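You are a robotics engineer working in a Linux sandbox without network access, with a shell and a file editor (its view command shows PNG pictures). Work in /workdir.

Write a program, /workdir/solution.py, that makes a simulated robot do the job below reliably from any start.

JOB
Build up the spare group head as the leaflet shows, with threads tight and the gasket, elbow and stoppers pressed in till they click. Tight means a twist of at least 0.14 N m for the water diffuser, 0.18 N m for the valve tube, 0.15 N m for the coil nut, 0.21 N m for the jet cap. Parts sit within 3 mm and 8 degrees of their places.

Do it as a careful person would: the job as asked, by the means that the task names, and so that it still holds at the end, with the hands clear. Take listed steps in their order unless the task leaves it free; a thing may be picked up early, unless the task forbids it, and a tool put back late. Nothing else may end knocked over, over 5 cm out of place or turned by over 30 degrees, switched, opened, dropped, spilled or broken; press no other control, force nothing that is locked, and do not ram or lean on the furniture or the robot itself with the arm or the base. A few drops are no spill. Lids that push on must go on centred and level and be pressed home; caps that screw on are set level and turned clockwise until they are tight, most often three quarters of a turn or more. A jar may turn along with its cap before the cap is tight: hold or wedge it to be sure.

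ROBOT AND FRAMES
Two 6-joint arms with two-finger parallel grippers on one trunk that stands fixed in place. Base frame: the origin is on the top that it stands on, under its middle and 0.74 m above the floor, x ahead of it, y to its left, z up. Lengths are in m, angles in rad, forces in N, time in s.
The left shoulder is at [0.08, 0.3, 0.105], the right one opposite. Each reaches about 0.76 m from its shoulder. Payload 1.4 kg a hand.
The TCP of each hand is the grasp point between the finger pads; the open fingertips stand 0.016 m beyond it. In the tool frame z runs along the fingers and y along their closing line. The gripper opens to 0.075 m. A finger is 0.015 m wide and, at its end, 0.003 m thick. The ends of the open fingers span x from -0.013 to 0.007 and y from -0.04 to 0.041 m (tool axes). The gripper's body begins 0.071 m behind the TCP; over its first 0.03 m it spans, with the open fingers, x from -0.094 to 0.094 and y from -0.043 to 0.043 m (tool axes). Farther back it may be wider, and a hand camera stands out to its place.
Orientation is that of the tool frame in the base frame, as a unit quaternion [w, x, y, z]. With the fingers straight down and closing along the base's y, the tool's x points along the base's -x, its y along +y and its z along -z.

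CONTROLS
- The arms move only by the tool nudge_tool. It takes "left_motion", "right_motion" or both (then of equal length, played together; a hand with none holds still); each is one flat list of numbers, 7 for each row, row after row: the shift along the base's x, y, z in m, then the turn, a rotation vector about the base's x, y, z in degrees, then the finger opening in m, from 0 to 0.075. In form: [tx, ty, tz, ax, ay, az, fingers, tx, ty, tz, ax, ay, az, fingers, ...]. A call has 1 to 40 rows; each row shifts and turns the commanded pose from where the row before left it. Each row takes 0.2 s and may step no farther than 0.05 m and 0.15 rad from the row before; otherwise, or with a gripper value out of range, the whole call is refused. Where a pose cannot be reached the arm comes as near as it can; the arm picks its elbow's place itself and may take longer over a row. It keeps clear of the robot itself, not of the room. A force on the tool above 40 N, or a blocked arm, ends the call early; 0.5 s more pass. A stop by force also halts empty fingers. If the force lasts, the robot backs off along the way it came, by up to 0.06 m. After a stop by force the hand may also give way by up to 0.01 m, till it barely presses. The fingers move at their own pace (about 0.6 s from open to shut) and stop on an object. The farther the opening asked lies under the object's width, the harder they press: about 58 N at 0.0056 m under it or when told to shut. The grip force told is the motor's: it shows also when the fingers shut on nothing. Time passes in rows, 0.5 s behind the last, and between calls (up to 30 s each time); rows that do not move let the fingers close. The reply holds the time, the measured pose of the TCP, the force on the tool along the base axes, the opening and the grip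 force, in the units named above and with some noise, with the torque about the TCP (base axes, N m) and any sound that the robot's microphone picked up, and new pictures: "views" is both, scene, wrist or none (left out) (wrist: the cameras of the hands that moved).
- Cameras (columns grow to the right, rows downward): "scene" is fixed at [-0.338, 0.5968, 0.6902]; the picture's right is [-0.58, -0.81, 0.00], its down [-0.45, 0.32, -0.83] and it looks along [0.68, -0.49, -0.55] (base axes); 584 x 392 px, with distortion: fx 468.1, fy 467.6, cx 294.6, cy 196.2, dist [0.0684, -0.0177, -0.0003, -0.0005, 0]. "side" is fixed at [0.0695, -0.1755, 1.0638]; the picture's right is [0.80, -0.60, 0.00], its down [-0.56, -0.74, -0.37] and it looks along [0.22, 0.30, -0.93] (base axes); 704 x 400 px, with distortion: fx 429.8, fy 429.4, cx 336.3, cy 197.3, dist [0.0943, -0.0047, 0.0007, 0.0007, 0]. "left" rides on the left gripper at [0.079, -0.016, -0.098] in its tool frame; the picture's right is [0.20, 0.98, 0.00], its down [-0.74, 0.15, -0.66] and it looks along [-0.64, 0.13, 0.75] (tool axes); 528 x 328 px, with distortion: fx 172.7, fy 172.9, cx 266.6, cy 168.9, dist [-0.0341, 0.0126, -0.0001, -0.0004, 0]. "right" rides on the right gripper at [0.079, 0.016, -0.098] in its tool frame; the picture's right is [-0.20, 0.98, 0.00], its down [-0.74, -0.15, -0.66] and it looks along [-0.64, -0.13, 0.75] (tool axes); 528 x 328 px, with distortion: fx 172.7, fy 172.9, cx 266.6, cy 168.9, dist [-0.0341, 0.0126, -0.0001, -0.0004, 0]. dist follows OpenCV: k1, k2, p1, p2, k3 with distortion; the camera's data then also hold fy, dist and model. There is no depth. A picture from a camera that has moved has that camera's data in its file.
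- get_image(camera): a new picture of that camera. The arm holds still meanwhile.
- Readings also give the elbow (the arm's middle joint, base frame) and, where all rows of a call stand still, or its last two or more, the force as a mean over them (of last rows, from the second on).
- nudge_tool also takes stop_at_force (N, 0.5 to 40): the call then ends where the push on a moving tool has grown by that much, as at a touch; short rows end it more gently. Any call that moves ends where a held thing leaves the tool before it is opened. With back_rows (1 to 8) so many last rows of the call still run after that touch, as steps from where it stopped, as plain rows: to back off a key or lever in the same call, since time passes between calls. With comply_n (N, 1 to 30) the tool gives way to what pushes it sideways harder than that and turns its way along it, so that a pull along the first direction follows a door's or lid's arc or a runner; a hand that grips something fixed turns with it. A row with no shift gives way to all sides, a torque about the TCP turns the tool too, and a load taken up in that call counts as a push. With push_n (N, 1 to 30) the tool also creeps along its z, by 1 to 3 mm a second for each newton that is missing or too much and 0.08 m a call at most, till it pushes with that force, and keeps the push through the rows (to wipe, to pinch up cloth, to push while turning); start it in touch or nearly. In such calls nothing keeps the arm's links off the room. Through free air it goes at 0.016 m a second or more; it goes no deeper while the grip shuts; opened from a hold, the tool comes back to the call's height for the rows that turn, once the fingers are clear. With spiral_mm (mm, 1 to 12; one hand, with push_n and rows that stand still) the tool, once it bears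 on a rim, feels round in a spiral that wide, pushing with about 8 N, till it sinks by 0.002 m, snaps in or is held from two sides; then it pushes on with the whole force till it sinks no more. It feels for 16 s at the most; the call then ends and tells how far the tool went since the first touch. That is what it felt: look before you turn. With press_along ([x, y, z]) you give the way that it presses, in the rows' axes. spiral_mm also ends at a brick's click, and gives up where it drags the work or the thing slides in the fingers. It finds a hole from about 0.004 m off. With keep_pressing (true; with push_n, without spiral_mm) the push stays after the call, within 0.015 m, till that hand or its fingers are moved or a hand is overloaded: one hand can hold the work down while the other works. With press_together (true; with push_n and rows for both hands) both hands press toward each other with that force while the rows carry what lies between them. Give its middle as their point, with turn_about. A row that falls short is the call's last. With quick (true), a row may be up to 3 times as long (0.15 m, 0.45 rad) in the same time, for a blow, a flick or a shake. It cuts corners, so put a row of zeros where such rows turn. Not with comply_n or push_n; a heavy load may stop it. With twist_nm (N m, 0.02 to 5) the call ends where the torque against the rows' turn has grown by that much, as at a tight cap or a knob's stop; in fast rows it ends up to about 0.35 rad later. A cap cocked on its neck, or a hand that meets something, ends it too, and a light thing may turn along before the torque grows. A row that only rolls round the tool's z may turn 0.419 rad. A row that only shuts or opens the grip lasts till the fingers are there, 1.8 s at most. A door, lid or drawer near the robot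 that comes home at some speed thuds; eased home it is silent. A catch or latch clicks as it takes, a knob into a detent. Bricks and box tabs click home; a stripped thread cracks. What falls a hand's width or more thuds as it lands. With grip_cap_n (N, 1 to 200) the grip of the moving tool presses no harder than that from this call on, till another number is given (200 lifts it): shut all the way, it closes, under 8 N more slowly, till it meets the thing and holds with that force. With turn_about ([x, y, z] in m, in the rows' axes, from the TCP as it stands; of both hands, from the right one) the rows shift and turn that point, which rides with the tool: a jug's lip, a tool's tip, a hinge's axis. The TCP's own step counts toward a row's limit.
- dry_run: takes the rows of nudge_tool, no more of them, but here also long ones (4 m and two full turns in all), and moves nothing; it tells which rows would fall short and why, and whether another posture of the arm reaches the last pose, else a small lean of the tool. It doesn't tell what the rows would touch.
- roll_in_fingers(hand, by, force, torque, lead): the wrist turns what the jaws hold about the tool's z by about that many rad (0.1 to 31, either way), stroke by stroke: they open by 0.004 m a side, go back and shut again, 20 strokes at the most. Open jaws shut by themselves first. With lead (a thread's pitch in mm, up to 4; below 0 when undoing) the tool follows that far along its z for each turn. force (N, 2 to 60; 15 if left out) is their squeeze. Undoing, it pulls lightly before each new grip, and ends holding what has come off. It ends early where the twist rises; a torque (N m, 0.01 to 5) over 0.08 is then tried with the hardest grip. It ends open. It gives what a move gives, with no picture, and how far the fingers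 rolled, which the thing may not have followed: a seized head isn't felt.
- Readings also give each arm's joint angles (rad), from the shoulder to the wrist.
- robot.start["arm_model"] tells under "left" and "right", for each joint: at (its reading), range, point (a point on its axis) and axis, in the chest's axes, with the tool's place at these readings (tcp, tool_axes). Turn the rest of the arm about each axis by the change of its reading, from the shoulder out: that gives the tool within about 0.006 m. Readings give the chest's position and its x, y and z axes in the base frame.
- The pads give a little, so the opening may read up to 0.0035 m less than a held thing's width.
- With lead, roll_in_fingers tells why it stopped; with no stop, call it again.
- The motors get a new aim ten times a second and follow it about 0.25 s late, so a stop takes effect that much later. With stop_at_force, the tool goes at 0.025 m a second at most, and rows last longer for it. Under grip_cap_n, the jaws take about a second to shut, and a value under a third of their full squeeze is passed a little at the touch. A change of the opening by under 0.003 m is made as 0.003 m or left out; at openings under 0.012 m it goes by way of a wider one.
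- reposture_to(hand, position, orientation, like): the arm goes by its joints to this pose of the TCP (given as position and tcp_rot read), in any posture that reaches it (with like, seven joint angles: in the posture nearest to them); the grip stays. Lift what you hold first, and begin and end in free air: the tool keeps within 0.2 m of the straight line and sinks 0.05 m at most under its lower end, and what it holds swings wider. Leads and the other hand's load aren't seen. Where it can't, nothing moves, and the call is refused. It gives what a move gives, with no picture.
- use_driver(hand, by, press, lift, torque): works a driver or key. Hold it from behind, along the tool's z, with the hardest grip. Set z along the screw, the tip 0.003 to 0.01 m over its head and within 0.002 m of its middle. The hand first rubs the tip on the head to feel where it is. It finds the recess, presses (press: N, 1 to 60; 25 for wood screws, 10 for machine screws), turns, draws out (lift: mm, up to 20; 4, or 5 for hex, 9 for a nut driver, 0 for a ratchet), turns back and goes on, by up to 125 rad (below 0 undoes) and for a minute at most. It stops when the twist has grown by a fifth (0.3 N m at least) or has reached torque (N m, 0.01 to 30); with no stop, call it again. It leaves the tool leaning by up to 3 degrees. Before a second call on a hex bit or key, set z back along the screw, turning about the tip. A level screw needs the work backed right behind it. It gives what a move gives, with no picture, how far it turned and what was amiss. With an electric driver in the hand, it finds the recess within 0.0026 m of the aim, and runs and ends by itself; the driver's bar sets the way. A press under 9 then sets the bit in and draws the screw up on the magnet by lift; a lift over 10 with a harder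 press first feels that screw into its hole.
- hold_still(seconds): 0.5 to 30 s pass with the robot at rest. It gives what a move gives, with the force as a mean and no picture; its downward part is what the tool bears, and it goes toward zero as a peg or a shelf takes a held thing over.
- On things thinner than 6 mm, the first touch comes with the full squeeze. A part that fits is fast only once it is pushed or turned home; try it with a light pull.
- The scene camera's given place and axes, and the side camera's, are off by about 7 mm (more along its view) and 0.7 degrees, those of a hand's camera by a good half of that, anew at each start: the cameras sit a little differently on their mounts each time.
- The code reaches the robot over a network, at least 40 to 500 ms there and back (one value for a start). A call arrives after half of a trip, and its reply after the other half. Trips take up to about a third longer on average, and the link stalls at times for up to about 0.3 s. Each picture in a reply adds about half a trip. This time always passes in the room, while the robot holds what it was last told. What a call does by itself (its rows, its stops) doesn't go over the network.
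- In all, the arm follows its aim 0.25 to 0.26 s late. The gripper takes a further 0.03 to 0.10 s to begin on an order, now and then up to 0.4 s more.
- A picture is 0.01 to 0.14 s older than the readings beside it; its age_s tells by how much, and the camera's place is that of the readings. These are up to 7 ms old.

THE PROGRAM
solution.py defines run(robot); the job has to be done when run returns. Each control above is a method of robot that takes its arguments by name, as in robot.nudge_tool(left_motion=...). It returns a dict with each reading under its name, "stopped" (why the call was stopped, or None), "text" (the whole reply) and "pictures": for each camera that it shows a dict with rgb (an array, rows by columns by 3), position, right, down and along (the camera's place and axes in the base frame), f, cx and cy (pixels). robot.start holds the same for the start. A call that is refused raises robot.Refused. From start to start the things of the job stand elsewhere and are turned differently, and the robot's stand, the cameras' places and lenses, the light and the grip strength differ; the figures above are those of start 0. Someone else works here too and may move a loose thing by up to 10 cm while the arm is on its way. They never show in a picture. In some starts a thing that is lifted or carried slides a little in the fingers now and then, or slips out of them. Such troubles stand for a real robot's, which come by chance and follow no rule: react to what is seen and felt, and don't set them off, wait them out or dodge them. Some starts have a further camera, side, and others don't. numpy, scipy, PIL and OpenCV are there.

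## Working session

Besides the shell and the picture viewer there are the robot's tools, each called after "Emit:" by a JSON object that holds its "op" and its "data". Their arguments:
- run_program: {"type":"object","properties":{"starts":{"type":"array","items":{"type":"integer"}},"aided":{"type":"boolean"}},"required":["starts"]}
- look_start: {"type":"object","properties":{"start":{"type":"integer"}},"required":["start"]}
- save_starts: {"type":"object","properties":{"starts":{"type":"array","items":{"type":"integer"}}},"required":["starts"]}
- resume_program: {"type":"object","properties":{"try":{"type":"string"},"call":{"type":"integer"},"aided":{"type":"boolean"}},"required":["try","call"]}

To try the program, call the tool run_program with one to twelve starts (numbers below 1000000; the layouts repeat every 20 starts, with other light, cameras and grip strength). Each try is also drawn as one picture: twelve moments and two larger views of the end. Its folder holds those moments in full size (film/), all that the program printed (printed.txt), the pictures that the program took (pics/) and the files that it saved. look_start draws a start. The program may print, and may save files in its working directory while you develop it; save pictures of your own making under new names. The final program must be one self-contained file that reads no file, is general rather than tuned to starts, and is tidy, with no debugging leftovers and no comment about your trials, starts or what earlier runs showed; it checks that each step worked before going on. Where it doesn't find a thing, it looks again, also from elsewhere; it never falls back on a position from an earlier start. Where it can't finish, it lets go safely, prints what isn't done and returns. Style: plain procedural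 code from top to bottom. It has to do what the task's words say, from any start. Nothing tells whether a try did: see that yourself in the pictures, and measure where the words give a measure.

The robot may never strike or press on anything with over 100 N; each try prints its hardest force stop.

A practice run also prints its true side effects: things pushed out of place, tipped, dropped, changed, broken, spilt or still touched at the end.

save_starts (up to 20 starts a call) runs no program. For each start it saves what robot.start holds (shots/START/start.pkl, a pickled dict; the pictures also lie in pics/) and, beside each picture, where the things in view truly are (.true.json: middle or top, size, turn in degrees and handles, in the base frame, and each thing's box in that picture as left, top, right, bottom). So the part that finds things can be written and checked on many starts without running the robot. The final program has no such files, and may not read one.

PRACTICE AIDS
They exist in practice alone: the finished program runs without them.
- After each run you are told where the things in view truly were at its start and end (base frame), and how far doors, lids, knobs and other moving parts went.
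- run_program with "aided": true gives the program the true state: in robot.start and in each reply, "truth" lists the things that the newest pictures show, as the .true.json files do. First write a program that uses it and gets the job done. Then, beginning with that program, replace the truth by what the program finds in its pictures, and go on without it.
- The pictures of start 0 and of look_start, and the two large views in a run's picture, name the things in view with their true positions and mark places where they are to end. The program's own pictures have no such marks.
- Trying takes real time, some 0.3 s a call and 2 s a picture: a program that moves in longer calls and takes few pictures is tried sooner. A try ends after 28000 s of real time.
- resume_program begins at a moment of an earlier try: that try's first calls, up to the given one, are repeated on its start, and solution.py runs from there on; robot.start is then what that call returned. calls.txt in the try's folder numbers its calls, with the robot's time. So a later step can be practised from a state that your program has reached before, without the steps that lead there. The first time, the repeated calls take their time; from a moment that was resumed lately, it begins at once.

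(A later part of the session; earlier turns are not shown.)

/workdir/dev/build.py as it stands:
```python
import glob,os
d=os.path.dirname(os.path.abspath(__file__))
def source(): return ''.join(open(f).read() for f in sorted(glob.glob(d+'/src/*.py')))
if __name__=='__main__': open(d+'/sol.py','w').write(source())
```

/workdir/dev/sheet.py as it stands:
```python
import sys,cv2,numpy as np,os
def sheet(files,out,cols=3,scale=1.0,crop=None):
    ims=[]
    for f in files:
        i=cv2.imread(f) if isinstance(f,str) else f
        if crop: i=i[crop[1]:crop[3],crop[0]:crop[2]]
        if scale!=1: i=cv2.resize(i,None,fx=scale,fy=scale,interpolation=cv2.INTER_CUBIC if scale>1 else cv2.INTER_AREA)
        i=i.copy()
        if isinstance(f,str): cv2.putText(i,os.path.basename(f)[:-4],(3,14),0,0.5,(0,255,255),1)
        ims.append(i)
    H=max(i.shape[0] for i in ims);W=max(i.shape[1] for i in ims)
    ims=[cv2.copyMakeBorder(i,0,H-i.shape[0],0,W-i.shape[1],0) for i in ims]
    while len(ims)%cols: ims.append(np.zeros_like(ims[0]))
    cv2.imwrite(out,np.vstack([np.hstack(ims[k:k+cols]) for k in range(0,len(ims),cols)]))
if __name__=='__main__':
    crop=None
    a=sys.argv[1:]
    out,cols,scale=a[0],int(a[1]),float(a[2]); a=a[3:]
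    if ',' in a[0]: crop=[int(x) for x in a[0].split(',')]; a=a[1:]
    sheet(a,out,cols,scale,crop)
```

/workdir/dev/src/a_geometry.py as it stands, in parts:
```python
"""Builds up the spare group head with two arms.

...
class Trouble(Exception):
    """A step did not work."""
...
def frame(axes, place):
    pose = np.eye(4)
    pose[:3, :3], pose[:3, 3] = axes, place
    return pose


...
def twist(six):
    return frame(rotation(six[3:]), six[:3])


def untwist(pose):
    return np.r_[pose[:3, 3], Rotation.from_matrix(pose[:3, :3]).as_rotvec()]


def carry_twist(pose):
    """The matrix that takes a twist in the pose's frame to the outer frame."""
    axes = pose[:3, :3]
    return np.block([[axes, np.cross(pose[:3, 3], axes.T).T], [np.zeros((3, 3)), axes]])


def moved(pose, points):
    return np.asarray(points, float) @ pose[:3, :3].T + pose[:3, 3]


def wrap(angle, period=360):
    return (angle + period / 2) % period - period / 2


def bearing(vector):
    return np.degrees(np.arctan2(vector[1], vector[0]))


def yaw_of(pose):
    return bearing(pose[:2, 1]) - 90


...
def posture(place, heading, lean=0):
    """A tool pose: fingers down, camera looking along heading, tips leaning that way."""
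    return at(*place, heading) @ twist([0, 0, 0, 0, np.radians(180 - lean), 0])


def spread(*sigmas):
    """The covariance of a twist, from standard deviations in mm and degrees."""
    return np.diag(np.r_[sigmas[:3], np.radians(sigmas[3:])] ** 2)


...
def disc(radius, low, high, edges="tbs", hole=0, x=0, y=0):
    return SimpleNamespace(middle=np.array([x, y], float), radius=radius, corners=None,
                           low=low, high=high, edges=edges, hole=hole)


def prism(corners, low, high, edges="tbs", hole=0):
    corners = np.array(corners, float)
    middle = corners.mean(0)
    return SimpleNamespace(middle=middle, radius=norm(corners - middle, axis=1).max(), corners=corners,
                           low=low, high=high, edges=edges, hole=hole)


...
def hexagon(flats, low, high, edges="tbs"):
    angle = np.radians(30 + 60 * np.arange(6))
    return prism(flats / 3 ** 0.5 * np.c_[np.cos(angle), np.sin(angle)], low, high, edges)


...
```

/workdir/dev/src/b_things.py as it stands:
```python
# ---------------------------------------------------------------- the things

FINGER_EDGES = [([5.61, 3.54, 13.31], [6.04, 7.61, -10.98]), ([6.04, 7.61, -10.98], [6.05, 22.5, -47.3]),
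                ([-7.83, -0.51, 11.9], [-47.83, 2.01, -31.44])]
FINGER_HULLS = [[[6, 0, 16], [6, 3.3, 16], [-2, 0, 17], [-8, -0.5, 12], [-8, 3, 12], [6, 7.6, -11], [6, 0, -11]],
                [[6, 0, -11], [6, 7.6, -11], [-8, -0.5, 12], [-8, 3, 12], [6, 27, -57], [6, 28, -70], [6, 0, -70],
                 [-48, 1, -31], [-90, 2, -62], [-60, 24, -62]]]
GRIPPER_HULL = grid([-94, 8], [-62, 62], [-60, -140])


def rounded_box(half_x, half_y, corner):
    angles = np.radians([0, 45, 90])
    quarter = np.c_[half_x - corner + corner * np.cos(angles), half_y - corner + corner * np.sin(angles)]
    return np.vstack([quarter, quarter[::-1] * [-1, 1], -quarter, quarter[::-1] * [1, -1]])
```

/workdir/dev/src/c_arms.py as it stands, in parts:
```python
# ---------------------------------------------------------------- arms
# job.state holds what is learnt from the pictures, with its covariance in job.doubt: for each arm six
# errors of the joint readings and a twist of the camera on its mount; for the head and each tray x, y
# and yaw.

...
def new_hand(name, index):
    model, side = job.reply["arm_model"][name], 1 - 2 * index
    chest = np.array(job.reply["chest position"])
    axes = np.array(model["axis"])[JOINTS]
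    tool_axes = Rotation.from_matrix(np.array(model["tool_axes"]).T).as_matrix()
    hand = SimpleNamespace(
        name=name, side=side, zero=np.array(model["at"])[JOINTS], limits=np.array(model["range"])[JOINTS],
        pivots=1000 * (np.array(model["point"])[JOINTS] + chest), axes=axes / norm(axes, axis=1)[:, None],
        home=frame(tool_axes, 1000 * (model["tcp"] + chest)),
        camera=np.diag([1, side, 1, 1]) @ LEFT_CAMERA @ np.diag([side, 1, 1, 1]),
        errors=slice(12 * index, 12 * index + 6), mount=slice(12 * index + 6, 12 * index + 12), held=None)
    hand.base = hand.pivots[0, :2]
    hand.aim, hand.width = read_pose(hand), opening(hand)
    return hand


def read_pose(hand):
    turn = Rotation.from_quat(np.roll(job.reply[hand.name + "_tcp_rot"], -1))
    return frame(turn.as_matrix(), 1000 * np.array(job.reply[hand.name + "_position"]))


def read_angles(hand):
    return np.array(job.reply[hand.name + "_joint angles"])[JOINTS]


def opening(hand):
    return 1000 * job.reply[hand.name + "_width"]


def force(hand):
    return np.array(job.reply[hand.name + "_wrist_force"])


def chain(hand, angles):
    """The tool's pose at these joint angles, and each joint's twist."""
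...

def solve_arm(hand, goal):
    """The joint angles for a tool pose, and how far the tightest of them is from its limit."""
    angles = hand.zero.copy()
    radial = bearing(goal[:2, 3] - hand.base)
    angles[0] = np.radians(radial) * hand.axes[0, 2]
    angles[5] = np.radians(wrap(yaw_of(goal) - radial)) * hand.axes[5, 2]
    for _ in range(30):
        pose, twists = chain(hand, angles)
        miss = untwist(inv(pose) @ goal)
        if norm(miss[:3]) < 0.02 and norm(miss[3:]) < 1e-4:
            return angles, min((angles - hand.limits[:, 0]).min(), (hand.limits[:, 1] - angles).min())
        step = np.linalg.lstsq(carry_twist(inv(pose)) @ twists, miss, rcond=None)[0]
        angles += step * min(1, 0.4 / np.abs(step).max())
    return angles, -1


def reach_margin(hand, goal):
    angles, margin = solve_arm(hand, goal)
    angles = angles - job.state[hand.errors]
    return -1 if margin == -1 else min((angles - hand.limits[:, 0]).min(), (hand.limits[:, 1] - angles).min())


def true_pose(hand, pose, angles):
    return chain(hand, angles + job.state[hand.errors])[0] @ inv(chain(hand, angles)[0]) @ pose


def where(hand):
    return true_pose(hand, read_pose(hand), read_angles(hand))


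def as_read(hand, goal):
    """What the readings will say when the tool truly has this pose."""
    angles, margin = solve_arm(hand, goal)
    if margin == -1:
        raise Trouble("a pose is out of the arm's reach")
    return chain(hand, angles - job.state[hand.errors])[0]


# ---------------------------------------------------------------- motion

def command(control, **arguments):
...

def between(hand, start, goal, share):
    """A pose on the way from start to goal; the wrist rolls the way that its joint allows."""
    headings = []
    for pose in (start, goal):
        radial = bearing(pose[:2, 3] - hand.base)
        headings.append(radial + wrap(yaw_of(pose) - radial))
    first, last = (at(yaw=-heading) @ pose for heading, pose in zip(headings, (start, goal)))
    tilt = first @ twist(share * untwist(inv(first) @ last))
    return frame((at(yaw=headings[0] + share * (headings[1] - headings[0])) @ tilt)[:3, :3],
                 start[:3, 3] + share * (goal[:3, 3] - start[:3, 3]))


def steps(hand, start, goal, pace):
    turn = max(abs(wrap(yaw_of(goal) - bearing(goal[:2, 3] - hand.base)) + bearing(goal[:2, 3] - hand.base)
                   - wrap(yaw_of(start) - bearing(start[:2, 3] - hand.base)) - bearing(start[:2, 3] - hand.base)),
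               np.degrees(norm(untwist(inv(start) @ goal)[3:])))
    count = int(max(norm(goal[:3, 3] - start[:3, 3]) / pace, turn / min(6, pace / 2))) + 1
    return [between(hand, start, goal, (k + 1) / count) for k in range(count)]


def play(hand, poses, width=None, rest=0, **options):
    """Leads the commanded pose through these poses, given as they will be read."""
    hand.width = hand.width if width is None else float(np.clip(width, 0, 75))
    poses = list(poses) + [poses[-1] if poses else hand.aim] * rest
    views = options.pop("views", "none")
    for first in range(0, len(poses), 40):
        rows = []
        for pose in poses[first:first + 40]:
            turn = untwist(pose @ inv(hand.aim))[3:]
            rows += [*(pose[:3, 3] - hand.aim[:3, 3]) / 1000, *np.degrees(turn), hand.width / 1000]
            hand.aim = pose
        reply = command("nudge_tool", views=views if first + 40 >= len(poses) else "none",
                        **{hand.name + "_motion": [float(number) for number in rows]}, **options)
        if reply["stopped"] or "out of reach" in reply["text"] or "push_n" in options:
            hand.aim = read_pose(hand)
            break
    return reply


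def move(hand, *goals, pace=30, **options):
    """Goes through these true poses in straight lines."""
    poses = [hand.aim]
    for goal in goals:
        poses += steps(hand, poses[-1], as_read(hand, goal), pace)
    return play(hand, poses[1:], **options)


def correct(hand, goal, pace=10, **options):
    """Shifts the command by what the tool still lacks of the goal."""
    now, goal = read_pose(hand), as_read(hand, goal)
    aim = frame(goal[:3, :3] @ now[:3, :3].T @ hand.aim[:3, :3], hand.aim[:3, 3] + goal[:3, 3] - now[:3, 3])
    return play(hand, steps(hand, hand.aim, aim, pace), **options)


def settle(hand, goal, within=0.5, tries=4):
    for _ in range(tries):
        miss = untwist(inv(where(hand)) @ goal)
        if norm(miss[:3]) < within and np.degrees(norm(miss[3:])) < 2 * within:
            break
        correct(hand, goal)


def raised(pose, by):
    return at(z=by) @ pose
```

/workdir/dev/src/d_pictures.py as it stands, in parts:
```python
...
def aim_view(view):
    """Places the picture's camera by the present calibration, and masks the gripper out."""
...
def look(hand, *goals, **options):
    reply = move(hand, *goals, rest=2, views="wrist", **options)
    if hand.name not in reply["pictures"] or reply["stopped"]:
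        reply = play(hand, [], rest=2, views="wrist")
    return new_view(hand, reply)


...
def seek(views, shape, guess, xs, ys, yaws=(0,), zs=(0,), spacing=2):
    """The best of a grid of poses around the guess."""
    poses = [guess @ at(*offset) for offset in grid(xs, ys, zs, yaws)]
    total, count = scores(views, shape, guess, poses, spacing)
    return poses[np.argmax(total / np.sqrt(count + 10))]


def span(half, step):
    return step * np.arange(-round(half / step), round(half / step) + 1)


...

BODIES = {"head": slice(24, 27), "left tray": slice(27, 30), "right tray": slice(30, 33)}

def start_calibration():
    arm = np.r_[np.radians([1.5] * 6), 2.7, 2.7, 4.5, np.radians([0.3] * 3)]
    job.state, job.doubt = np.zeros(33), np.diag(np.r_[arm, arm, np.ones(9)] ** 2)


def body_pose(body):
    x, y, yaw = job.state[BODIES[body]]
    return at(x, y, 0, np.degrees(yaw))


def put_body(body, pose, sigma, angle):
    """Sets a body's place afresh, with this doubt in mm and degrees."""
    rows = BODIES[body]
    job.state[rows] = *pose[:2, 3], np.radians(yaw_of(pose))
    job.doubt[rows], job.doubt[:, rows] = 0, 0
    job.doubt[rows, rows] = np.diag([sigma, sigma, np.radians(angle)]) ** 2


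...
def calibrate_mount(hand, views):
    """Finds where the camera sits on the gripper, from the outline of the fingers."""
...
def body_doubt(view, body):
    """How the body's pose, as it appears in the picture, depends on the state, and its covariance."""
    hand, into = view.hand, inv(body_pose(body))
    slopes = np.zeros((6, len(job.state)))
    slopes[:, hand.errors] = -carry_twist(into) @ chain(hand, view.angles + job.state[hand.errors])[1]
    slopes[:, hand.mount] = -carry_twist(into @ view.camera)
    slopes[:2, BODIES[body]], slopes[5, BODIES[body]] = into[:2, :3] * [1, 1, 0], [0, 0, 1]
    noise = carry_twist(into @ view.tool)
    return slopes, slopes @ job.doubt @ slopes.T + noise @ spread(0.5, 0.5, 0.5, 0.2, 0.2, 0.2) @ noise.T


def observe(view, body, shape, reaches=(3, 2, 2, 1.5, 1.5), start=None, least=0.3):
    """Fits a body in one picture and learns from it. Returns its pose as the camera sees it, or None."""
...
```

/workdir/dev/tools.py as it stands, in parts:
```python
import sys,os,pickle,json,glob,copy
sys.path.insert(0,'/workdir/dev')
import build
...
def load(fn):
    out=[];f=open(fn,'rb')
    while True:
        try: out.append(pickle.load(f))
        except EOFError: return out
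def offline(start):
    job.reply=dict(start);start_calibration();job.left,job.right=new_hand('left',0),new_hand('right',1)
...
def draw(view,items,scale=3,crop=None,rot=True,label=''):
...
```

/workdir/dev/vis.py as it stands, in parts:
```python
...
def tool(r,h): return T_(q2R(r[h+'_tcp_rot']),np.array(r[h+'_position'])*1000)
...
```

```bash
cd /workdir/dev; python3 - <<'E'
import re
s=open('src/c_arms.py').read()
s=s.replace("""# job.state holds what is learnt from the pictures, with its covariance in job.doubt: for each arm six
# errors of the joint readings and a twist of the camera on its mount; for the head and each tray x, y
# and yaw.""","""# job.state holds what is learnt from the pictures, with its covariance in job.doubt. For each arm: the
# errors of the six joint readings, of the base's place and of the tool's length, and a twist of the
# camera on its mount. For the head and each tray: x, y and yaw.""")
s=s.replace("errors=slice(12 * index, 12 * index + 6), mount=slice(12 * index + 6, 12 * index + 12), held=None)","errors=slice(16 * index, 16 * index + 10), mount=slice(16 * index + 10, 16 * index + 16), held=None)")
a=s.index("def solve_arm");b=s.index("# ---------------------------------------------------------------- motion")
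s=s[:a]+'''def solve_arm(hand, goal):
    """The joint readings at which the tool truly has this pose, or None."""
    errors = job.state[hand.errors]
    goal = at(*-errors[6:9]) @ goal @ at(z=-errors[9])
    radial = bearing(goal[:2, 3] - hand.base)
    angles = hand.zero.copy()
    angles[[0, 5]] = np.radians([radial, wrap(yaw_of(goal) - radial)]) * hand.axes[[0, 5], 2]
    for _ in range(30):
        pose, twists = chain(hand, angles)
        miss = untwist(inv(pose) @ goal)
        if norm(miss[:3]) < 0.02 and norm(miss[3:]) < 1e-4:
            return angles - errors[:6]
        step = np.linalg.lstsq(carry_twist(inv(pose)) @ twists, miss, rcond=None)[0]
        angles += step * min(1, 0.4 / np.abs(step).max())
    return None


def reach_margin(hand, goal):
    """How many degrees the tightest joint stays from its limit."""
    angles = solve_arm(hand, goal)
    if angles is None:
        return -90
    return np.degrees(np.minimum(angles - hand.limits[:, 0], hand.limits[:, 1] - angles).min())


def true_pose(hand, pose, angles):
    errors = job.state[hand.errors]
    bent = chain(hand, angles + errors[:6])[0] @ inv(chain(hand, angles)[0])
    return at(*errors[6:9]) @ bent @ pose @ at(z=errors[9])


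def where(hand):
    return true_pose(hand, read_pose(hand), read_angles(hand))


def as_read(hand, goal):
    """What the readings will say when the tool truly has this pose."""
    angles = solve_arm(hand, goal)
    if angles is None:
        raise Trouble("a pose is out of the arm's reach")
    return chain(hand, angles)[0]


'''+s[b:]
a=s.index("def between");b=s.index("def play")
s=s[:a]+'''def steps(hand, start, goal, pace):
    """Poses along a straight line; the wrist rolls the way that its joint allows."""
    radials = [bearing(pose[:2, 3] - hand.base) for pose in (start, goal)]
    first, last = (radial + wrap(yaw_of(pose) - radial) for radial, pose in zip(radials, (start, goal)))
    level = at(yaw=-first) @ start
    tilt = untwist(inv(level) @ at(yaw=-last) @ goal) * [0, 0, 0, 1, 1, 1]
    shift = goal[:3, 3] - start[:3, 3]
    count = int(max(norm(shift) / pace, (abs(last - first) + np.degrees(norm(tilt))) / min(8, pace / 2))) + 1
    return [frame((at(yaw=first + share * (last - first)) @ level @ twist(share * tilt))[:3, :3],
                  start[:3, 3] + share * shift) for share in np.arange(1, count + 1) / count]


'''+s[b:]
open('src/c_arms.py','w').write(s)
s=open('src/d_pictures.py').read()
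s=s.replace('{"head": slice(24, 27), "left tray": slice(27, 30), "right tray": slice(30, 33)}','{"head": slice(32, 35), "left tray": slice(35, 38), "right tray": slice(38, 41)}')
s=s.replace("arm = np.r_[np.radians([1.5] * 6), 2.7, 2.7, 4.5, np.radians([0.3] * 3)]","arm = np.r_[np.radians([1, 1, 1, 1.5, 1.5, 2]), 1.5, 1.5, 2.5, 3, 2.7, 2.7, 4.5, np.radians([0.3] * 3)]").replace("np.zeros(33)","np.zeros(41)")
s=s.replace("""    slopes[:, hand.errors] = -carry_twist(into) @ chain(hand, view.angles + job.state[hand.errors])[1]
""","""    joints = chain(hand, view.angles + job.state[hand.errors][:6])[1]
    slopes[:, hand.errors] = -carry_twist(into) @ np.c_[joints, np.eye(6, 3), np.r_[view.tool[:3, 2], 0, 0, 0]]
""").replace("spread(0.5, 0.5, 0.5, 0.2, 0.2, 0.2)","spread(0.6, 0.6, 0.6, 0.27, 0.27, 0.22)")
open('src/d_pictures.py','w').write(s)
E
cat >> src/b_things.py <<'E'
BOWL, VALVE, JET, BLOCK = -72.3, 7.7, 64.2, 109.8
TRAY = [prism(rounded_box(93.8, 113.9, 10), 0, 15.3, "t")]
HEAD = [box(-125, 125, -58, 58, 0, 8.7), disc(45.7, 41, 47.5, "tsh", 37, BOWL), disc(44, 9, 41, "", 0, BOWL),
        box(-30, 96.6, -20, 20, 9, 40, ""), box(96.6, 122.8, -48.5, 48.5, 9, 43.9, "t"),
        disc(5.5, 43.8, 43.9, "t", 0, BLOCK, 32.5), disc(5.5, 43.8, 43.9, "t", 0, BLOCK, -32.5),
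        disc(25.1, 41, 44.4, "t", 0, BOWL), disc(3.5, 44.4, 54.3, "ts", 0, BOWL),
        disc(13.8, 40, 48.3, "tbs", 0, VALVE), disc(8.3, 48.3, 56, "tsh", 6.5, VALVE),
        disc(14.8, 40, 48.3, "tbs", 0, JET), disc(10.1, 48.3, 54, "tsh", 9.1, JET)]
SHAPES = {
    "water diffuser": [disc(14.6, 0, 12, "tbsh", 4.4)],
    "shower cup": [disc(27.8, 1.5, 20, "ts"), disc(30, 0, 1.5, "b")],
    "blue gasket": [disc(36.5, 0, 8, "tbh", 29)],
    "flow jet": [hexagon(10.3, 8, 22), disc(3.9, 0, 8, "bs")],
    "jet strainer": [disc(7.8, 0, 22)],
    "copper ring": [disc(14.9, 0, 2, "tbh", 11.7)],
    "jet cap": [hexagon(29, 0, 22), disc(13.3, 22, 26, "ts")],
    "valve seal": [disc(14.1, 0, 3, "tbh", 9.9)],
    "valve plunger": [disc(5.4, 0, 28)],
    "valve tube": [hexagon(25, 0, 11), disc(8, 11, 44.5), disc(4.9, 44.5, 56, "ts"), disc(3.9, 56, 69, "ts")],
    "solenoid coil": [box(-17, 17, -17.8, 17.8, 0, 36, "tbsh", 8.3)],
    "coil washer": [disc(11.9, 0, 2, "tbh", 5.6)],
    "coil nut": [disc(12.1, 0, 10, "tbsh", 5.3)],
    "drain elbow": [disc(8.3, 0, 21), box(-4, 4, 8, 21.5, 12, 19, "t")],
    "red stopper": [disc(8.4, 7, 20), disc(4.7, 0, 7, "bs")]}


E
cat >> tools.py <<'E'
class Logged:
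    """Passes calls to the robot and keeps them in log.pkl."""
    def __init__(s,robot,first=0): s.r=robot;s.n=first;s.Refused=robot.Refused;s.start=robot.start;s.put('start',{},robot.start)
    def put(s,name,kw,r):
        r={**r,'pictures':{k:v for k,v in r.get('pictures',{}).items() if name!='start' or k in('left','right')}}
        with open('log.pkl','ab') as f: pickle.dump((s.n,name,kw,r),f)
    def __getattr__(s,name):
        def call(**kw):
            r=getattr(s.r,name)(**kw);s.n+=1;s.put(name,kw,r)
            t=extra_text(r)
            if t: note(f'  #{s.n} {name}:',t)
            return r
        return call
def extra_text(r): return ' | '.join(l for l in r['text'].split('\n') if not l.startswith(('clock','left_','right_','chest','left joints','right joints','truth')))
def note(*a):
    with open('notes.txt','a') as f: print(*a,file=f)
def checkpoint(name):
    d={k:v for k,v in vars(job).items() if k not in('robot','views')};d['reply']={k:v for k,v in job.reply.items() if k!='pictures'}
    pickle.dump((job.robot.n,d),open(f'cp_{name}.pkl','wb'));note('CHECKPOINT',name,'call',job.robot.n)
def restore(robot,path):
    n,d=pickle.load(open('/workdir/runs/'+path,'rb'));vars(job).update(d);job.robot=Logged(robot,n);job.reply={**job.reply,**robot.start}
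def truth(name,r=None):
    t=(r or job.reply).get('truth');t=t.get('things',t) if isinstance(t,dict) else t
    return [x for x in t or [] if x['name']==name]
def show(hand,tag=''):
    W=where(hand);e=untwist(read_pose(hand)@inv(hand.aim))[3:]
    note(f'#{job.robot.n}',tag,hand.name[0],W[:3,3].round(1),'lag',(read_pose(hand)[:3,3]-hand.aim[:3,3]).round(1),np.degrees(e).round(1),'F',force(hand),'M',job.reply[hand.name+'_wrist_torque'],'w',round(opening(hand),1),job.reply[hand.name+'_grasp_force'])
def save(im,name): cv2.imwrite(name+'.png',im)
E
cat > ../solution.py <<'E'
import sys; sys.path.insert(0,'/workdir/dev')
from tools import *
def run(robot):
    job.robot=Logged(robot);offline(robot.start);L,R=job.left,job.right
    views={}
    for h in(L,R):
        s=h.side
        views[h.name]=[look(h,posture([250,s*300,150],0)),look(h,posture([240,s*460,150],0),width=30),look(h,posture([240,s*140,150],0),width=75),
           look(h,posture([230,s*150,140],-s*60),width=30),look(h,posture([180,s*60,130],s*20),width=75),look(h,posture([300,s*120,110],-s*110,0)),look(h,posture([230,s*100,100],-s*40,25))]
        move(h,posture([200,s*200,150],0),posture([250,s*300,150],0))
        calibrate_mount(h,views[h.name])
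    put_body('head',at(276,53,0,-164),1,.5);put_body('left tray',at(300,375),2,.5);put_body('right tray',at(301,-195),2,.5)
    ims=[]
    for h in(L,R):
        for v in views[h.name][2:]:
            aim_view(v);g=seek([v],HEAD,body_pose('head'),span(12,1.5),span(12,1.5),span(3,1.5),spacing=5)
            f=observe(v,'head',HEAD,(5,4,3,3,2,2,1.5,1.5),g,.15);note(h.name,f is not None,job.state[h.errors]*np.r_[[57.3]*6,1,1,1,1])
            ims.append(draw(v,[(HEAD,body_pose('head') if f is None else f)],1))
        for v in views[h.name][:3]:
            f=observe(v,h.name+' tray',TRAY,(5,4,3,2,2,1.5),None,.15);note(h.name,f is not None,job.state[h.errors]*np.r_[[57.3]*6,1,1,1,1])
        ims.append(draw(v,[(TRAY,body_pose(h.name+' tray'))],1))
    sheet(ims,'dbg.png',4);checkpoint('cal')
    # drag
    h=L;G=at(36,0,33)
    def grip_pose(H,flip): return posture(moved(H,[36,0,33]),yaw_of(H)+flip)
    H=body_pose('head');g=grip_pose(H,0)
    note(reach_margin(h,g))
    move(h,posture([230,150,130],-90),raised(g,60),width=62);settle(h,raised(g,60),1);move(h,g,pace=10);settle(h,g,1);show(h,'at bar')
    play(h,[],0,rest=4);show(h,'grip')
    for T in (at(250,90,0,-140),at(220,90,0,-90),at(140,90,0,-90),at(140,20,0,-90)):
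        g=grip_pose(T,0);move(h,g,pace=10);show(h,'drag');correct(h,g);show(h,'corr')
    now=where(h);note((now[:3,3]),yaw_of(now));play(h,steps(h,h.aim,read_pose(h),10));show(h,'relax');play(h,[],62,rest=3)
    put_body('head',at(*now[:2,3],0,yaw_of(now))@at(-36),4,3)
    v=look(h,raised(now,80),posture([130,140,130],-80),width=75);aim_view(v)
    g=seek([v],HEAD,body_pose('head'),span(12,1.5),span(12,1.5),span(9,1.5),spacing=5);f=observe(v,'head',HEAD,(4,3,3,2,2,1.5,1.5),g,.15)
    note(job.state[32:35],truth('spare group head'));save(draw(v,[(HEAD,body_pose('head'))],2),'dbg2')
    checkpoint('dragged')
E
```

```text
(no output)
```

Emit:
{"op": "run_program", "data": {"starts": [0], "aided": true}}

```text
start 0: the program ran to its end; ended at 84 s after 37 calls; force stops 0; side effects: none; picture: runs/007_start0/film.png
truly, at the start (base frame, m): spare group head middle [0.276, 0.053, 0.028], turned -164.0 degrees; shower cup middle [0.253, 0.437, 0.016], turned -90.0 degrees; valve seal middle [0.243, 0.36, 0.02], turned -90.0 degrees; valve plunger middle [0.298, 0.504, 0.014], turned 43.0 degrees; solenoid coil middle [0.354, 0.325, 0.024], turned -90.0 degrees; coil washer middle [0.246, -0.117, 0.019], turned -90.0 degrees; flow jet middle [0.286, -0.18, 0.017], turned 25.0 degrees; jet strainer middle [0.315, -0.344, 0.011], turned 28.0 degrees; copper ring middle [0.356, -0.18, 0.019], turned -90.0 degrees; water diffuser middle [0.246, 0.303, 0.012], turned -90.0 degrees; blue gasket middle [0.343, 0.433, 0.01], turned -90.0 degrees; valve tube middle [0.301, 0.3, 0.041], turned -90.0 degrees; coil nut middle [0.301, -0.117, 0.011], turned -90.0 degrees; drain elbow middle [0.358, -0.117, 0.017], turned -90.0 degrees; jet cap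 middle [0.365, -0.236, 0.019], turned 144.0 degrees; red stopper middle [0.272, -0.241, 0.016], turned -131.0 degrees
truly, at the end (base frame, m): spare group head middle [0.265, 0.064, 0.028], turned -127.0 degrees; shower cup middle [0.253, 0.437, 0.016], turned -90.0 degrees; valve seal middle [0.243, 0.36, 0.02], turned -90.0 degrees; valve plunger middle [0.298, 0.504, 0.014], turned 43.0 degrees; solenoid coil middle [0.354, 0.325, 0.024], turned -90.0 degrees; coil washer middle [0.246, -0.117, 0.019], turned -90.0 degrees; flow jet middle [0.286, -0.18, 0.017], turned 25.0 degrees; jet strainer middle [0.315, -0.344, 0.011], turned 28.0 degrees; copper ring middle [0.356, -0.18, 0.019], turned -90.0 degrees; water diffuser middle [0.246, 0.303, 0.012], turned -90.0 degrees; blue gasket middle [0.343, 0.433, 0.01], turned -90.0 degrees; valve tube middle [0.301, 0.3, 0.041], turned -90.0 degrees; coil nut middle [0.301, -0.117, 0.011], turned -90.0 degrees; drain elbow middle [0.358, -0.117, 0.017], turned -90.0 degrees; jet cap middle [0.365, -0.236, 0.019], turned 144.0 degrees; red stopper middle [0.272, -0.241, 0.016], turned -131.0 degrees
```

```bash
cd /workdir/runs/007_start0; cat notes.txt | cut -c1-330
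```

```text
left True [ 0.95 -0.49 -0.24 -0.04  0.62 -1.42 -0.26 -0.15  0.29 -0.4 ]
left True [ 0.84 -0.42 -0.25  0.03  0.61 -1.63  0.03 -0.44  0.33 -0.28]
left True [ 0.98  0.05 -0.45  0.    0.72 -1.54 -0.56 -0.03  0.59 -0.81]
left True [ 0.84  0.14 -0.35 -0.16  0.71 -1.77 -0.78  0.03  0.88 -1.12]
left True [ 0.71  0.1   0.55 -1.05  0.77 -2.28 -1.12 -0.25 -0.14 -5.72]
left True [ 0.64  0.18  0.47 -0.96  0.74 -2.14 -1.31 -0.57 -0.08 -5.75]
left True [ 0.51  0.43  0.3  -0.96  0.6  -2.28 -1.8  -0.21  0.18 -5.93]
left True [ 0.77  0.93 -0.06 -1.12  0.76 -1.7  -2.86  0.87  0.88 -5.65]
right True [-0.51 -0.23 -0.39  0.61 -0.06  1.67  0.09  0.01  0.95 -1.37]
right True [-0.44 -0.41 -0.22  0.69  0.03  1.99  0.44 -0.17  0.86 -1.2 ]
right True [-0.28 -0.38 -0.07  0.38 -0.11  2.11  0.11 -1.11  0.71 -1.05]
right True [-0.32 -0.32  0.15  0.17 -0.05  2.06 -0.01 -1.13  1.18 -1.74]
right True [-0.48 -0.24  0.99 -0.71 -0.06  1.77 -0.33 -1.06  0.5  -6.48]
right True [-0.57 -0.31  1.03 -0.74 -0.2   1.7  -0.41 -0.85  0.39 -6.37]
right True [-0.83 -0.02  0.86 -0.84 -0.47  1.38 -1.13 -1.33  0.64 -6.35]
right True [-0.92  0.24  0.7  -0.94 -0.52  1.19 -1.65 -1.58  0.82 -6.5 ]
CHECKPOINT cal call 16
17.914448416290867
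#25 at bar l [242.7  42.6  33. ] lag [ 3.2 -0.9 -0.5] [ 0.4 -0.  -0. ] F [ 0.1 -0.2  0.2] M [-0.01, -0.01, 0.01] w 62.0 0.1
#26 grip l [241.9  42.8  32.7] lag [ 2.4 -0.7 -0.7] [ 0.4  0.3 -0.1] F [ 1.  -1.1  0.2] M [0.33, 0.25, -0.01] w 39.8 58.5
#27 drag l [238.9  45.5  32. ] lag [ 17.4 -21.1  -1.1] [ -0.7  -2.8 -16.8] F [ 8.6 -1.9  0.4] M [0.34, 0.79, -2.7] w 42.5 58.1
#28 corr l [236.   44.7  33.4] lag [ 31.5 -43.7  -1. ] [ -5.6  -6.4 -21.1] F [ 7.5 -4.1 -0.3] M [0.03, -0.06, -2.93] w 47.3 58.5
#29 drag l [232.6  35.1  38.6] lag [ 13.  -18.3   5.3] [ -2.7  -0.8 -25.7] F [4.6 1.3 5.5] M [-0.38, 0.83, -3.57] w 59.8 58.7
#30 corr l [233.8  32.7  43.2] lag [ 26.9 -39.9  15.4] [ -9.6  -3.3 -29. ] F [13.9  1.8 14.7] M [-0.78, 2.46, -4.31] w 65.4 58.1
  #31 nudge_tool: stopped in row 7 (left hand): the held thing left the tool; the commanded pose is now the measured one
#31 drag l [145.5  53.9  33.3] lag [0. 0. 0.] [ 0. -0.  0.] F [ 0.5 -1.9  0. ] M [-0.01, -0.05, 0.01] w 0.0 44.5
#32 corr l [140.9  53.5  32.4] lag [ 0.9 -0.5 -0.6] [ 0.  -0.1 -0.2] F [ 0.1 -0.3 -0.5] M [-0.01, -0.01, 0.0] w 0.0 44.4
#33 drag l [140.2 -16.   33.5] lag [ 0.3 -0.   0.5] [-0.2 -0.1 -0.1] F [-0.8  1.5 -0.8] M [0.01, -0.04, 0.0] w 0.0 44.4
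#34 corr l [140.  -16.4  33.5] lag [ 0.3 -0.5  0.9] [-0.5 -0.1 -0.3] F [ 0.9  0.8 -0.4] M [0.0, -0.01, -0.01] w 0.0 44.5
[140.04 -16.41  33.49] -90.23707488837172
#35 relax l [139.9 -16.8  33.7] lag [-0.1 -0.4  0.2] [-0.  -0.  -0.2] F [-0.7 -0.8 -0.6] M [-0.01, -0.03, 0.02] w 0.0 44.4
[140.19  19.59  -1.57] [{'name': 'spare group head', 'centre': [0.265, 0.064, 0.028], 'size': [0.25, 0.116, 0.056], 'yaw': -127.0, 'tilt': 0, 'foot_top_z': [0.0, 0.056]}]
CHECKPOINT dragged call 37
```

View /workdir/runs/007_start0/dbg.png

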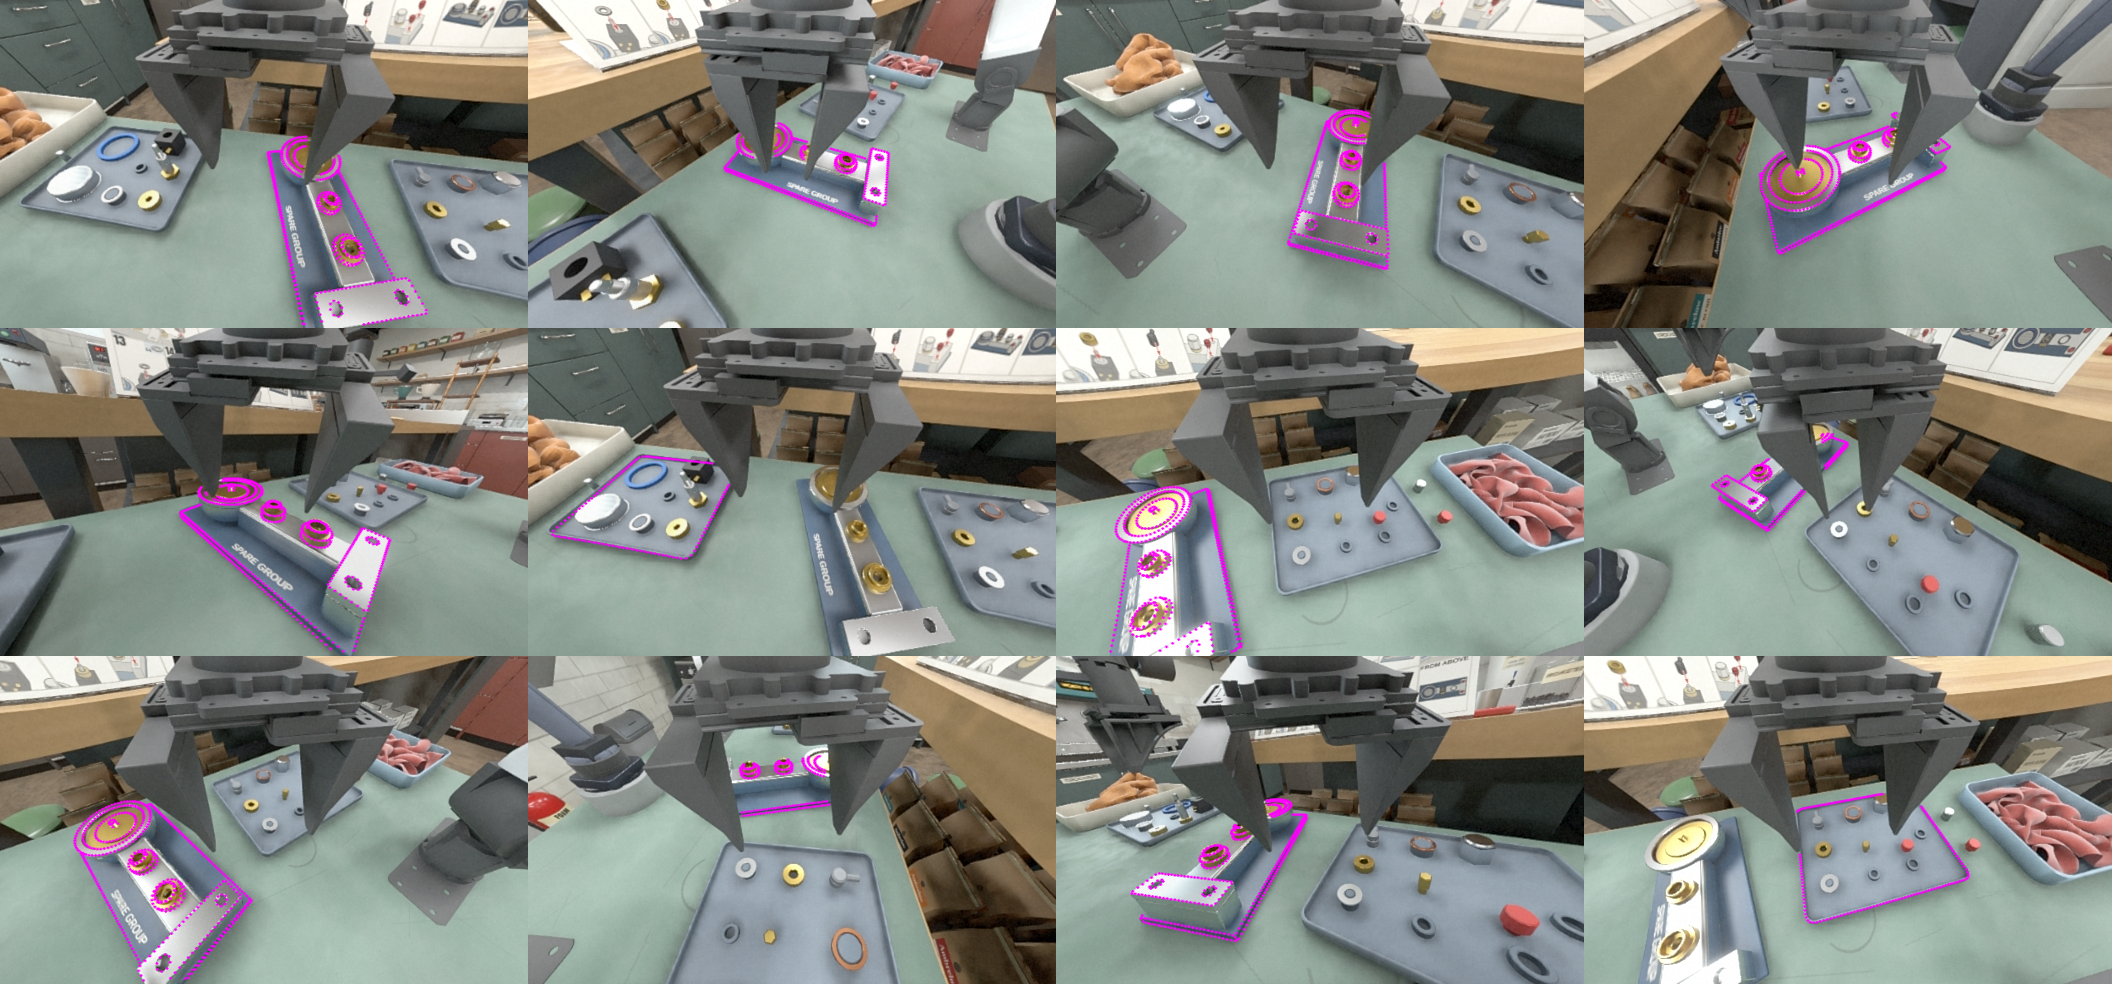

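```bash
cd /workdir; cat > solution.py <<'E'
import sys; sys.path.insert(0,'/workdir/dev')
from tools import *
def run(robot):
    restore(robot,'007_start0/cp_cal.pkl');L,R=job.left,job.right
    h=L
    def grip_pose(H): return posture(moved(H,[7,0,30]),yaw_of(H))
    H=body_pose('head');g=grip_pose(H)
    move(h,posture([230,150,130],-90),raised(g,60),width=62);settle(h,raised(g,60),1);move(h,g,pace=10);settle(h,g,1);show(h,'at bar')
    play(h,[],0,rest=4);show(h,'grip')
    for k in range(6):
        play(h,[raised(h.aim,5)],rest=2);show(h,'up')
    def towards(T):
        now=where(h);g=grip_pose(T);g[2,3]=now[2,3]
        d=at(*(g[:3,3]))@at(yaw=yaw_of(g)-yaw_of(now))@inv(at(*now[:3,3]))
        aim=frame(d[:3,:3]@h.aim[:3,:3],h.aim[:3,3]+g[:3,3]-now[:3,3])
        play(h,steps(h,h.aim,aim,10))
    for T in (at(250,90,0,-140),at(230,90,0,-115),at(220,90,0,-90),at(140,90,0,-90),at(140,20,0,-90)):
        towards(T);show(h,'drag');note(yaw_of(where(h)));towards(T);show(h,'corr');note(yaw_of(where(h)))
    now=where(h);note((now[:3,3]),yaw_of(now));play(h,steps(h,h.aim,as_read(h,posture([*now[:2,3],30],yaw_of(now))),10));show(h,'relax');play(h,[],62,rest=3);show(h,'open')
    put_body('head',at(*now[:2,3],0,yaw_of(now))@at(-7),4,3)
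    v=look(h,raised(now,80),posture([130,140,130],-80),width=75);aim_view(v)
    g=seek([v],HEAD,body_pose('head'),span(12,1.5),span(12,1.5),span(9,1.5),spacing=5);f=observe(v,'head',HEAD,(4,3,3,2,2,1.5,1.5),g,.15)
    note(job.state[32:35],truth('spare group head'));save(draw(v,[(HEAD,body_pose('head'))],2),'dbg2')
    checkpoint('dragged')
E
```

```text
(no output)
```

Emit:
{"op": "resume_program", "data": {"try": "007_start0", "call": 16, "aided": true}}

```text
start 0: the program ran to its end; ended at 91 s after 28 calls; force stops 0; side effects: none; picture: runs/008_start0/film.png
truly, at the start (base frame, m): spare group head middle [0.276, 0.053, 0.028], turned -164.0 degrees; shower cup middle [0.253, 0.437, 0.016], turned -90.0 degrees; valve seal middle [0.243, 0.36, 0.02], turned -90.0 degrees; valve plunger middle [0.298, 0.504, 0.014], turned 43.0 degrees; solenoid coil middle [0.354, 0.325, 0.024], turned -90.0 degrees; coil washer middle [0.246, -0.117, 0.019], turned -90.0 degrees; flow jet middle [0.286, -0.18, 0.017], turned 25.0 degrees; jet strainer middle [0.315, -0.344, 0.011], turned 28.0 degrees; copper ring middle [0.356, -0.18, 0.019], turned -90.0 degrees; water diffuser middle [0.246, 0.303, 0.012], turned -90.0 degrees; blue gasket middle [0.343, 0.433, 0.01], turned -90.0 degrees; valve tube middle [0.301, 0.3, 0.041], turned -90.0 degrees; coil nut middle [0.301, -0.117, 0.011], turned -90.0 degrees; drain elbow middle [0.358, -0.117, 0.017], turned -90.0 degrees; jet cap middle [0.365, -0.236, 0.019], turned 144.0 degrees; red stopper middle [0.272, -0.241, 0.016], turned -131.0 degrees
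truly, at the end (base frame, m): spare group head middle [0.218, 0.104, 0.028], turned -103.0 degrees; shower cup middle [0.253, 0.437, 0.016], turned -90.0 degrees; valve seal middle [0.243, 0.36, 0.02], turned -90.0 degrees; valve plunger middle [0.298, 0.504, 0.014], turned 43.0 degrees; solenoid coil middle [0.354, 0.325, 0.024], turned -90.0 degrees; coil washer middle [0.246, -0.117, 0.019], turned -90.0 degrees; flow jet middle [0.286, -0.18, 0.017], turned 25.0 degrees; jet strainer middle [0.315, -0.344, 0.011], turned 28.0 degrees; copper ring middle [0.356, -0.18, 0.019], turned -90.0 degrees; water diffuser middle [0.246, 0.303, 0.012], turned -90.0 degrees; blue gasket middle [0.343, 0.433, 0.01], turned -90.0 degrees; valve tube middle [0.301, 0.3, 0.041], turned -90.0 degrees; coil nut middle [0.301, -0.117, 0.011], turned -90.0 degrees; drain elbow middle [0.358, -0.117, 0.017], turned -90.0 degrees; jet cap middle [0.365, -0.236, 0.019], turned 144.0 degrees; red stopper middle [0.272, -0.241, 0.016], turned -131.0 degrees
```

```bash
cd /workdir/runs/008_start0; cat notes.txt | cut -c1-250; ls; cat calls.txt | sed -n '14,20p' | cut -c1-200
```

```text
#24 at bar l [270.3  51.1  29.9] lag [ 5.  -2.2  2.7] [-0.2 -0.5 -0.5] F [-0.7  1.1  0.5] M [0.0, -0.01, -0.04] w 62.0 0.0
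#25 grip l [270.4  51.1  29.8] lag [ 5.1 -2.2  2.6] [-0.3 -0.5 -0.2] F [ 1.  -1.1  0.7] M [0.27, 0.18, 0.05] w 39.8 57.7
#26 up l [270.4  51.8  30.1] lag [ 5.1 -1.5 -2.1] [-0.2 -0.5 -0.1] F [-0.4  0.2 -3.1] M [-0.12, -0.05, -0.05] w 39.8 58.0
#27 up l [269.9  52.   30. ] lag [ 4.5 -1.3 -7.2] [-0.2 -0.2 -0.2] F [ 0.4  0.4 -6. ] M [-0.1, -0.16, -0.04] w 39.8 57.8
#28 up l [270.1  52.2  30.2] lag [  4.7  -1.  -12. ] [ 0.1 -0.2 -0.2] F [  0.5   1.5 -11. ] M [-0.13, -0.31, -0.07] w 39.8 58.0
#29 up l [270.   52.1  30.4] lag [  4.6  -1.1 -16.7] [ 0.2 -0.2 -0.2] F [  1.7   1.3 -13.5] M [-0.13, -0.37, -0.06] w 39.8 58.6
#30 up l [270.1  52.2  30.8] lag [  4.7  -1.  -21.3] [ 0.2  0.2 -0.3] F [  2.    1.2 -17.2] M [-0.28, -0.5, -0.1] w 39.8 58.2
#31 up l [270.1  52.3  31.1] lag [  4.7  -0.9 -26. ] [ 0.2  0.3 -0.3] F [  1.7   1.1 -20.1] M [-0.3, -0.52, -0.07] w 39.8 57.5
#32 drag l [264.2  56.9  34.5] lag [ 24.4 -29.9 -23. ] [ -2.1  -3.3 -12.7] F [ 12.2  -7.  -17.1] M [0.83, 0.55, -1.62] w 42.8 58.1
-152.45384841444653
#33 corr l [252.1  77.9  38.7] lag [ 31.4 -38.1 -19.2] [ -4.8  -4.5 -11.3] F [ 12.3  -5.6 -17.3] M [0.88, 0.67, -0.81] w 43.8 57.9
-138.53411949925612
#34 drag l [232.8 103.2  40.3] lag [ 36.8 -18.7 -17.7] [ -0.7  -5.4 -13.7] F [ 13.8  -2.3 -16.9] M [0.39, 0.58, -1.77] w 45.0 58.2
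-117.45120374745184
#35 corr l [224.3 100.9  43. ] lag [ 34.2  -1.1 -14.7] [  2.6  -5.3 -11.2] F [ 12.1   2.9 -18.4] M [0.24, 0.01, -1.77] w 44.6 57.5
-112.60751946635537
#36 drag l [217.1  95.5  46.1] lag [ 31.2  11.2 -11.2] [  4.9  -4.6 -17.4] F [ 9.6  6.  -7.1] M [-0.18, 0.57, -2.41] w 49.1 58.1
-96.24577239523461
#37 corr l [216.   91.5  48.8] lag [27.2 19.7 -8.2] [  6.5  -3.5 -16.8] F [ 9.3  3.7 -8.6] M [0.21, -0.31, -2.26] w 49.2 58.2
-89.48055986017943
  #38 nudge_tool: stopped in row 8 (left hand): the held thing left the tool; the commanded pose is now the measured one
#38 drag l [117.4  61.8  60.9] lag [0. 0. 0.] [ 0. -0.  0.] F [-1.1  1.   1.5] M [0.01, -0.03, -0.01] w 0.0 32.3
-73.5957759099345
#39 corr l [141.2  81.2  61.6] lag [ 0.7 -1.3  0.3] [ 0.1 -0.2  0.1] F [ 0.8 -1.6 -1. ] M [-0.01, 0.0, -0.03] w 0.0 32.6
-89.87875421430122
#40 drag l [139.   14.4  60.1] lag [ 0.7  0.2 -0.2] [ 0.1 -0.1  0.2] F [ 0.  -0.1 -1.4] M [0.03, -0.01, 0.0] w 0.0 32.6
-89.8774263480967
#41 corr l [139.6  12.6  60.3] lag [ 0.3 -0.2  0. ] [ 0.1 -0.1  0.4] F [ 0.3  0.4 -0.7] M [-0.02, -0.03, 0.0] w 0.0 33.3
-89.87660931033386
[139.61  12.56  60.26] -89.87660931033386
#42 relax l [134.9  12.   36.3] lag [-4.8 -0.5  6.3] [-0.5  0.9 -0.1] F [-1.5 -0.4  3.7] M [-0.04, -0.02, -0.03] w 0.0 32.5
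#43 open l [104.6  13.1  41.5] lag [-35.8   0.4  12. ] [-0.5  8.2 -1.3] F [-10.2  -1.6   7. ] M [-0.08, -0.37, -0.25] w 61.2 0.1
[139.59  19.56  -1.57] [{'name': 'spare group head', 'centre': [0.218, 0.104, 0.028], 'size': [0.25, 0.116, 0.056], 'yaw': -103.0, 'tilt': 0, 'foot_top_z': [0.0, 0.056]}]
CHECKPOINT dragged call 44
calls.txt
cp_dragged.pkl
dbg2.png
film
film.png
log.pkl
notes.txt
pics
printed.txt
solution.py
14 42.8 s nudge_tool
15 46.2 s nudge_tool
16 49.5 s nudge_tool
17 54.5 s nudge_tool
18 55.3 s nudge_tool
19 56.1 s nudge_tool
20 56.9 s nudge_tool
```

```bash
cd /workdir; cat > solution.py <<'E'
import sys; sys.path.insert(0,'/workdir/dev')
from tools import *
def run(robot):
    restore(robot,'007_start0/cp_cal.pkl');L,R=job.left,job.right
    h=L
    def grip_pose(H): return posture(moved(H,[-5,0,27]),yaw_of(H))
    H=body_pose('head');g=grip_pose(H)
    move(h,posture([230,150,130],-90),raised(g,60),width=62);settle(h,raised(g,60),1);move(h,g,pace=10);settle(h,g,1);show(h,'at bar')
    play(h,[],0,rest=4);show(h,'grip')
    def drive(goal,gain=1):
        now=where(h);turn=goal[:3,:3]@now[:3,:3].T
        aim=frame(turn@h.aim[:3,:3],h.aim[:3,3]+gain*(goal[:3,3]-now[:3,3]));r=play(h,steps(h,h.aim,aim,10),views='wrist')
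        t=truth('spare group head');show(h,f'yaw {yaw_of(where(h)):.1f} {[(x["centre"][:2],x["yaw"]) for x in t]}')
    for k in range(14):
        now=where(h);y=yaw_of(now)+9
        if opening(h)>56: break
        drive(posture(g[:3,3],y))
    now=where(h);play(h,steps(h,h.aim,read_pose(h),10));show(h,'relax');play(h,[],0,rest=2);show(h,'relax')
    y=yaw_of(where(h))
    for d in ([0,1,0],)*5+([-1,0,0],)*8:
        now=where(h);p=now[:3,3]+np.array(d)*14;p[2]=27
        if opening(h)>56: break
        drive(posture(p,y))
    play(h,steps(h,h.aim,read_pose(h),10));show(h,'relax');play(h,[],62,rest=3);show(h,'open')
E
```

```text
(no output)
```

Emit:
{"op": "resume_program", "data": {"try": "007_start0", "call": 16, "aided": true}}

```text
start 0: the program ran to its end; ended at 92 s after 33 calls; force stops 0; side effects: group base is still touched; picture: runs/009_start0/film.png
truly, at the start (base frame, m): spare group head middle [0.276, 0.053, 0.028], turned -164.0 degrees; shower cup middle [0.253, 0.437, 0.016], turned -90.0 degrees; valve seal middle [0.243, 0.36, 0.02], turned -90.0 degrees; valve plunger middle [0.298, 0.504, 0.014], turned 43.0 degrees; solenoid coil middle [0.354, 0.325, 0.024], turned -90.0 degrees; coil washer middle [0.246, -0.117, 0.019], turned -90.0 degrees; flow jet middle [0.286, -0.18, 0.017], turned 25.0 degrees; jet strainer middle [0.315, -0.344, 0.011], turned 28.0 degrees; copper ring middle [0.356, -0.18, 0.019], turned -90.0 degrees; water diffuser middle [0.246, 0.303, 0.012], turned -90.0 degrees; blue gasket middle [0.343, 0.433, 0.01], turned -90.0 degrees; valve tube middle [0.301, 0.3, 0.041], turned -90.0 degrees; coil nut middle [0.301, -0.117, 0.011], turned -90.0 degrees; drain elbow middle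 [0.358, -0.117, 0.017], turned -90.0 degrees; jet cap middle [0.365, -0.236, 0.019], turned 144.0 degrees; red stopper middle [0.272, -0.241, 0.016], turned -131.0 degrees
truly, at the end (base frame, m): spare group head middle [0.273, 0.047, 0.028], turned -151.0 degrees; shower cup middle [0.253, 0.437, 0.016], turned -90.0 degrees; valve seal middle [0.243, 0.36, 0.02], turned -90.0 degrees; valve plunger middle [0.298, 0.504, 0.014], turned 43.0 degrees; solenoid coil middle [0.354, 0.325, 0.024], turned -90.0 degrees; coil washer middle [0.246, -0.117, 0.019], turned -90.0 degrees; flow jet middle [0.286, -0.18, 0.017], turned 25.0 degrees; jet strainer middle [0.315, -0.344, 0.011], turned 28.0 degrees; copper ring middle [0.356, -0.18, 0.019], turned -90.0 degrees; water diffuser middle [0.246, 0.303, 0.012], turned -90.0 degrees; blue gasket middle [0.343, 0.433, 0.01], turned -90.0 degrees; valve tube middle [0.301, 0.3, 0.041], turned -90.0 degrees; coil nut middle [0.301, -0.117, 0.011], turned -90.0 degrees; drain elbow middle [0.358, -0.117, 0.017], turned -90.0 degrees; jet cap middle [0.365, -0.236, 0.019], turned 144.0 degrees; red stopper middle [0.272, -0.241, 0.016], turned -131.0 degrees
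```

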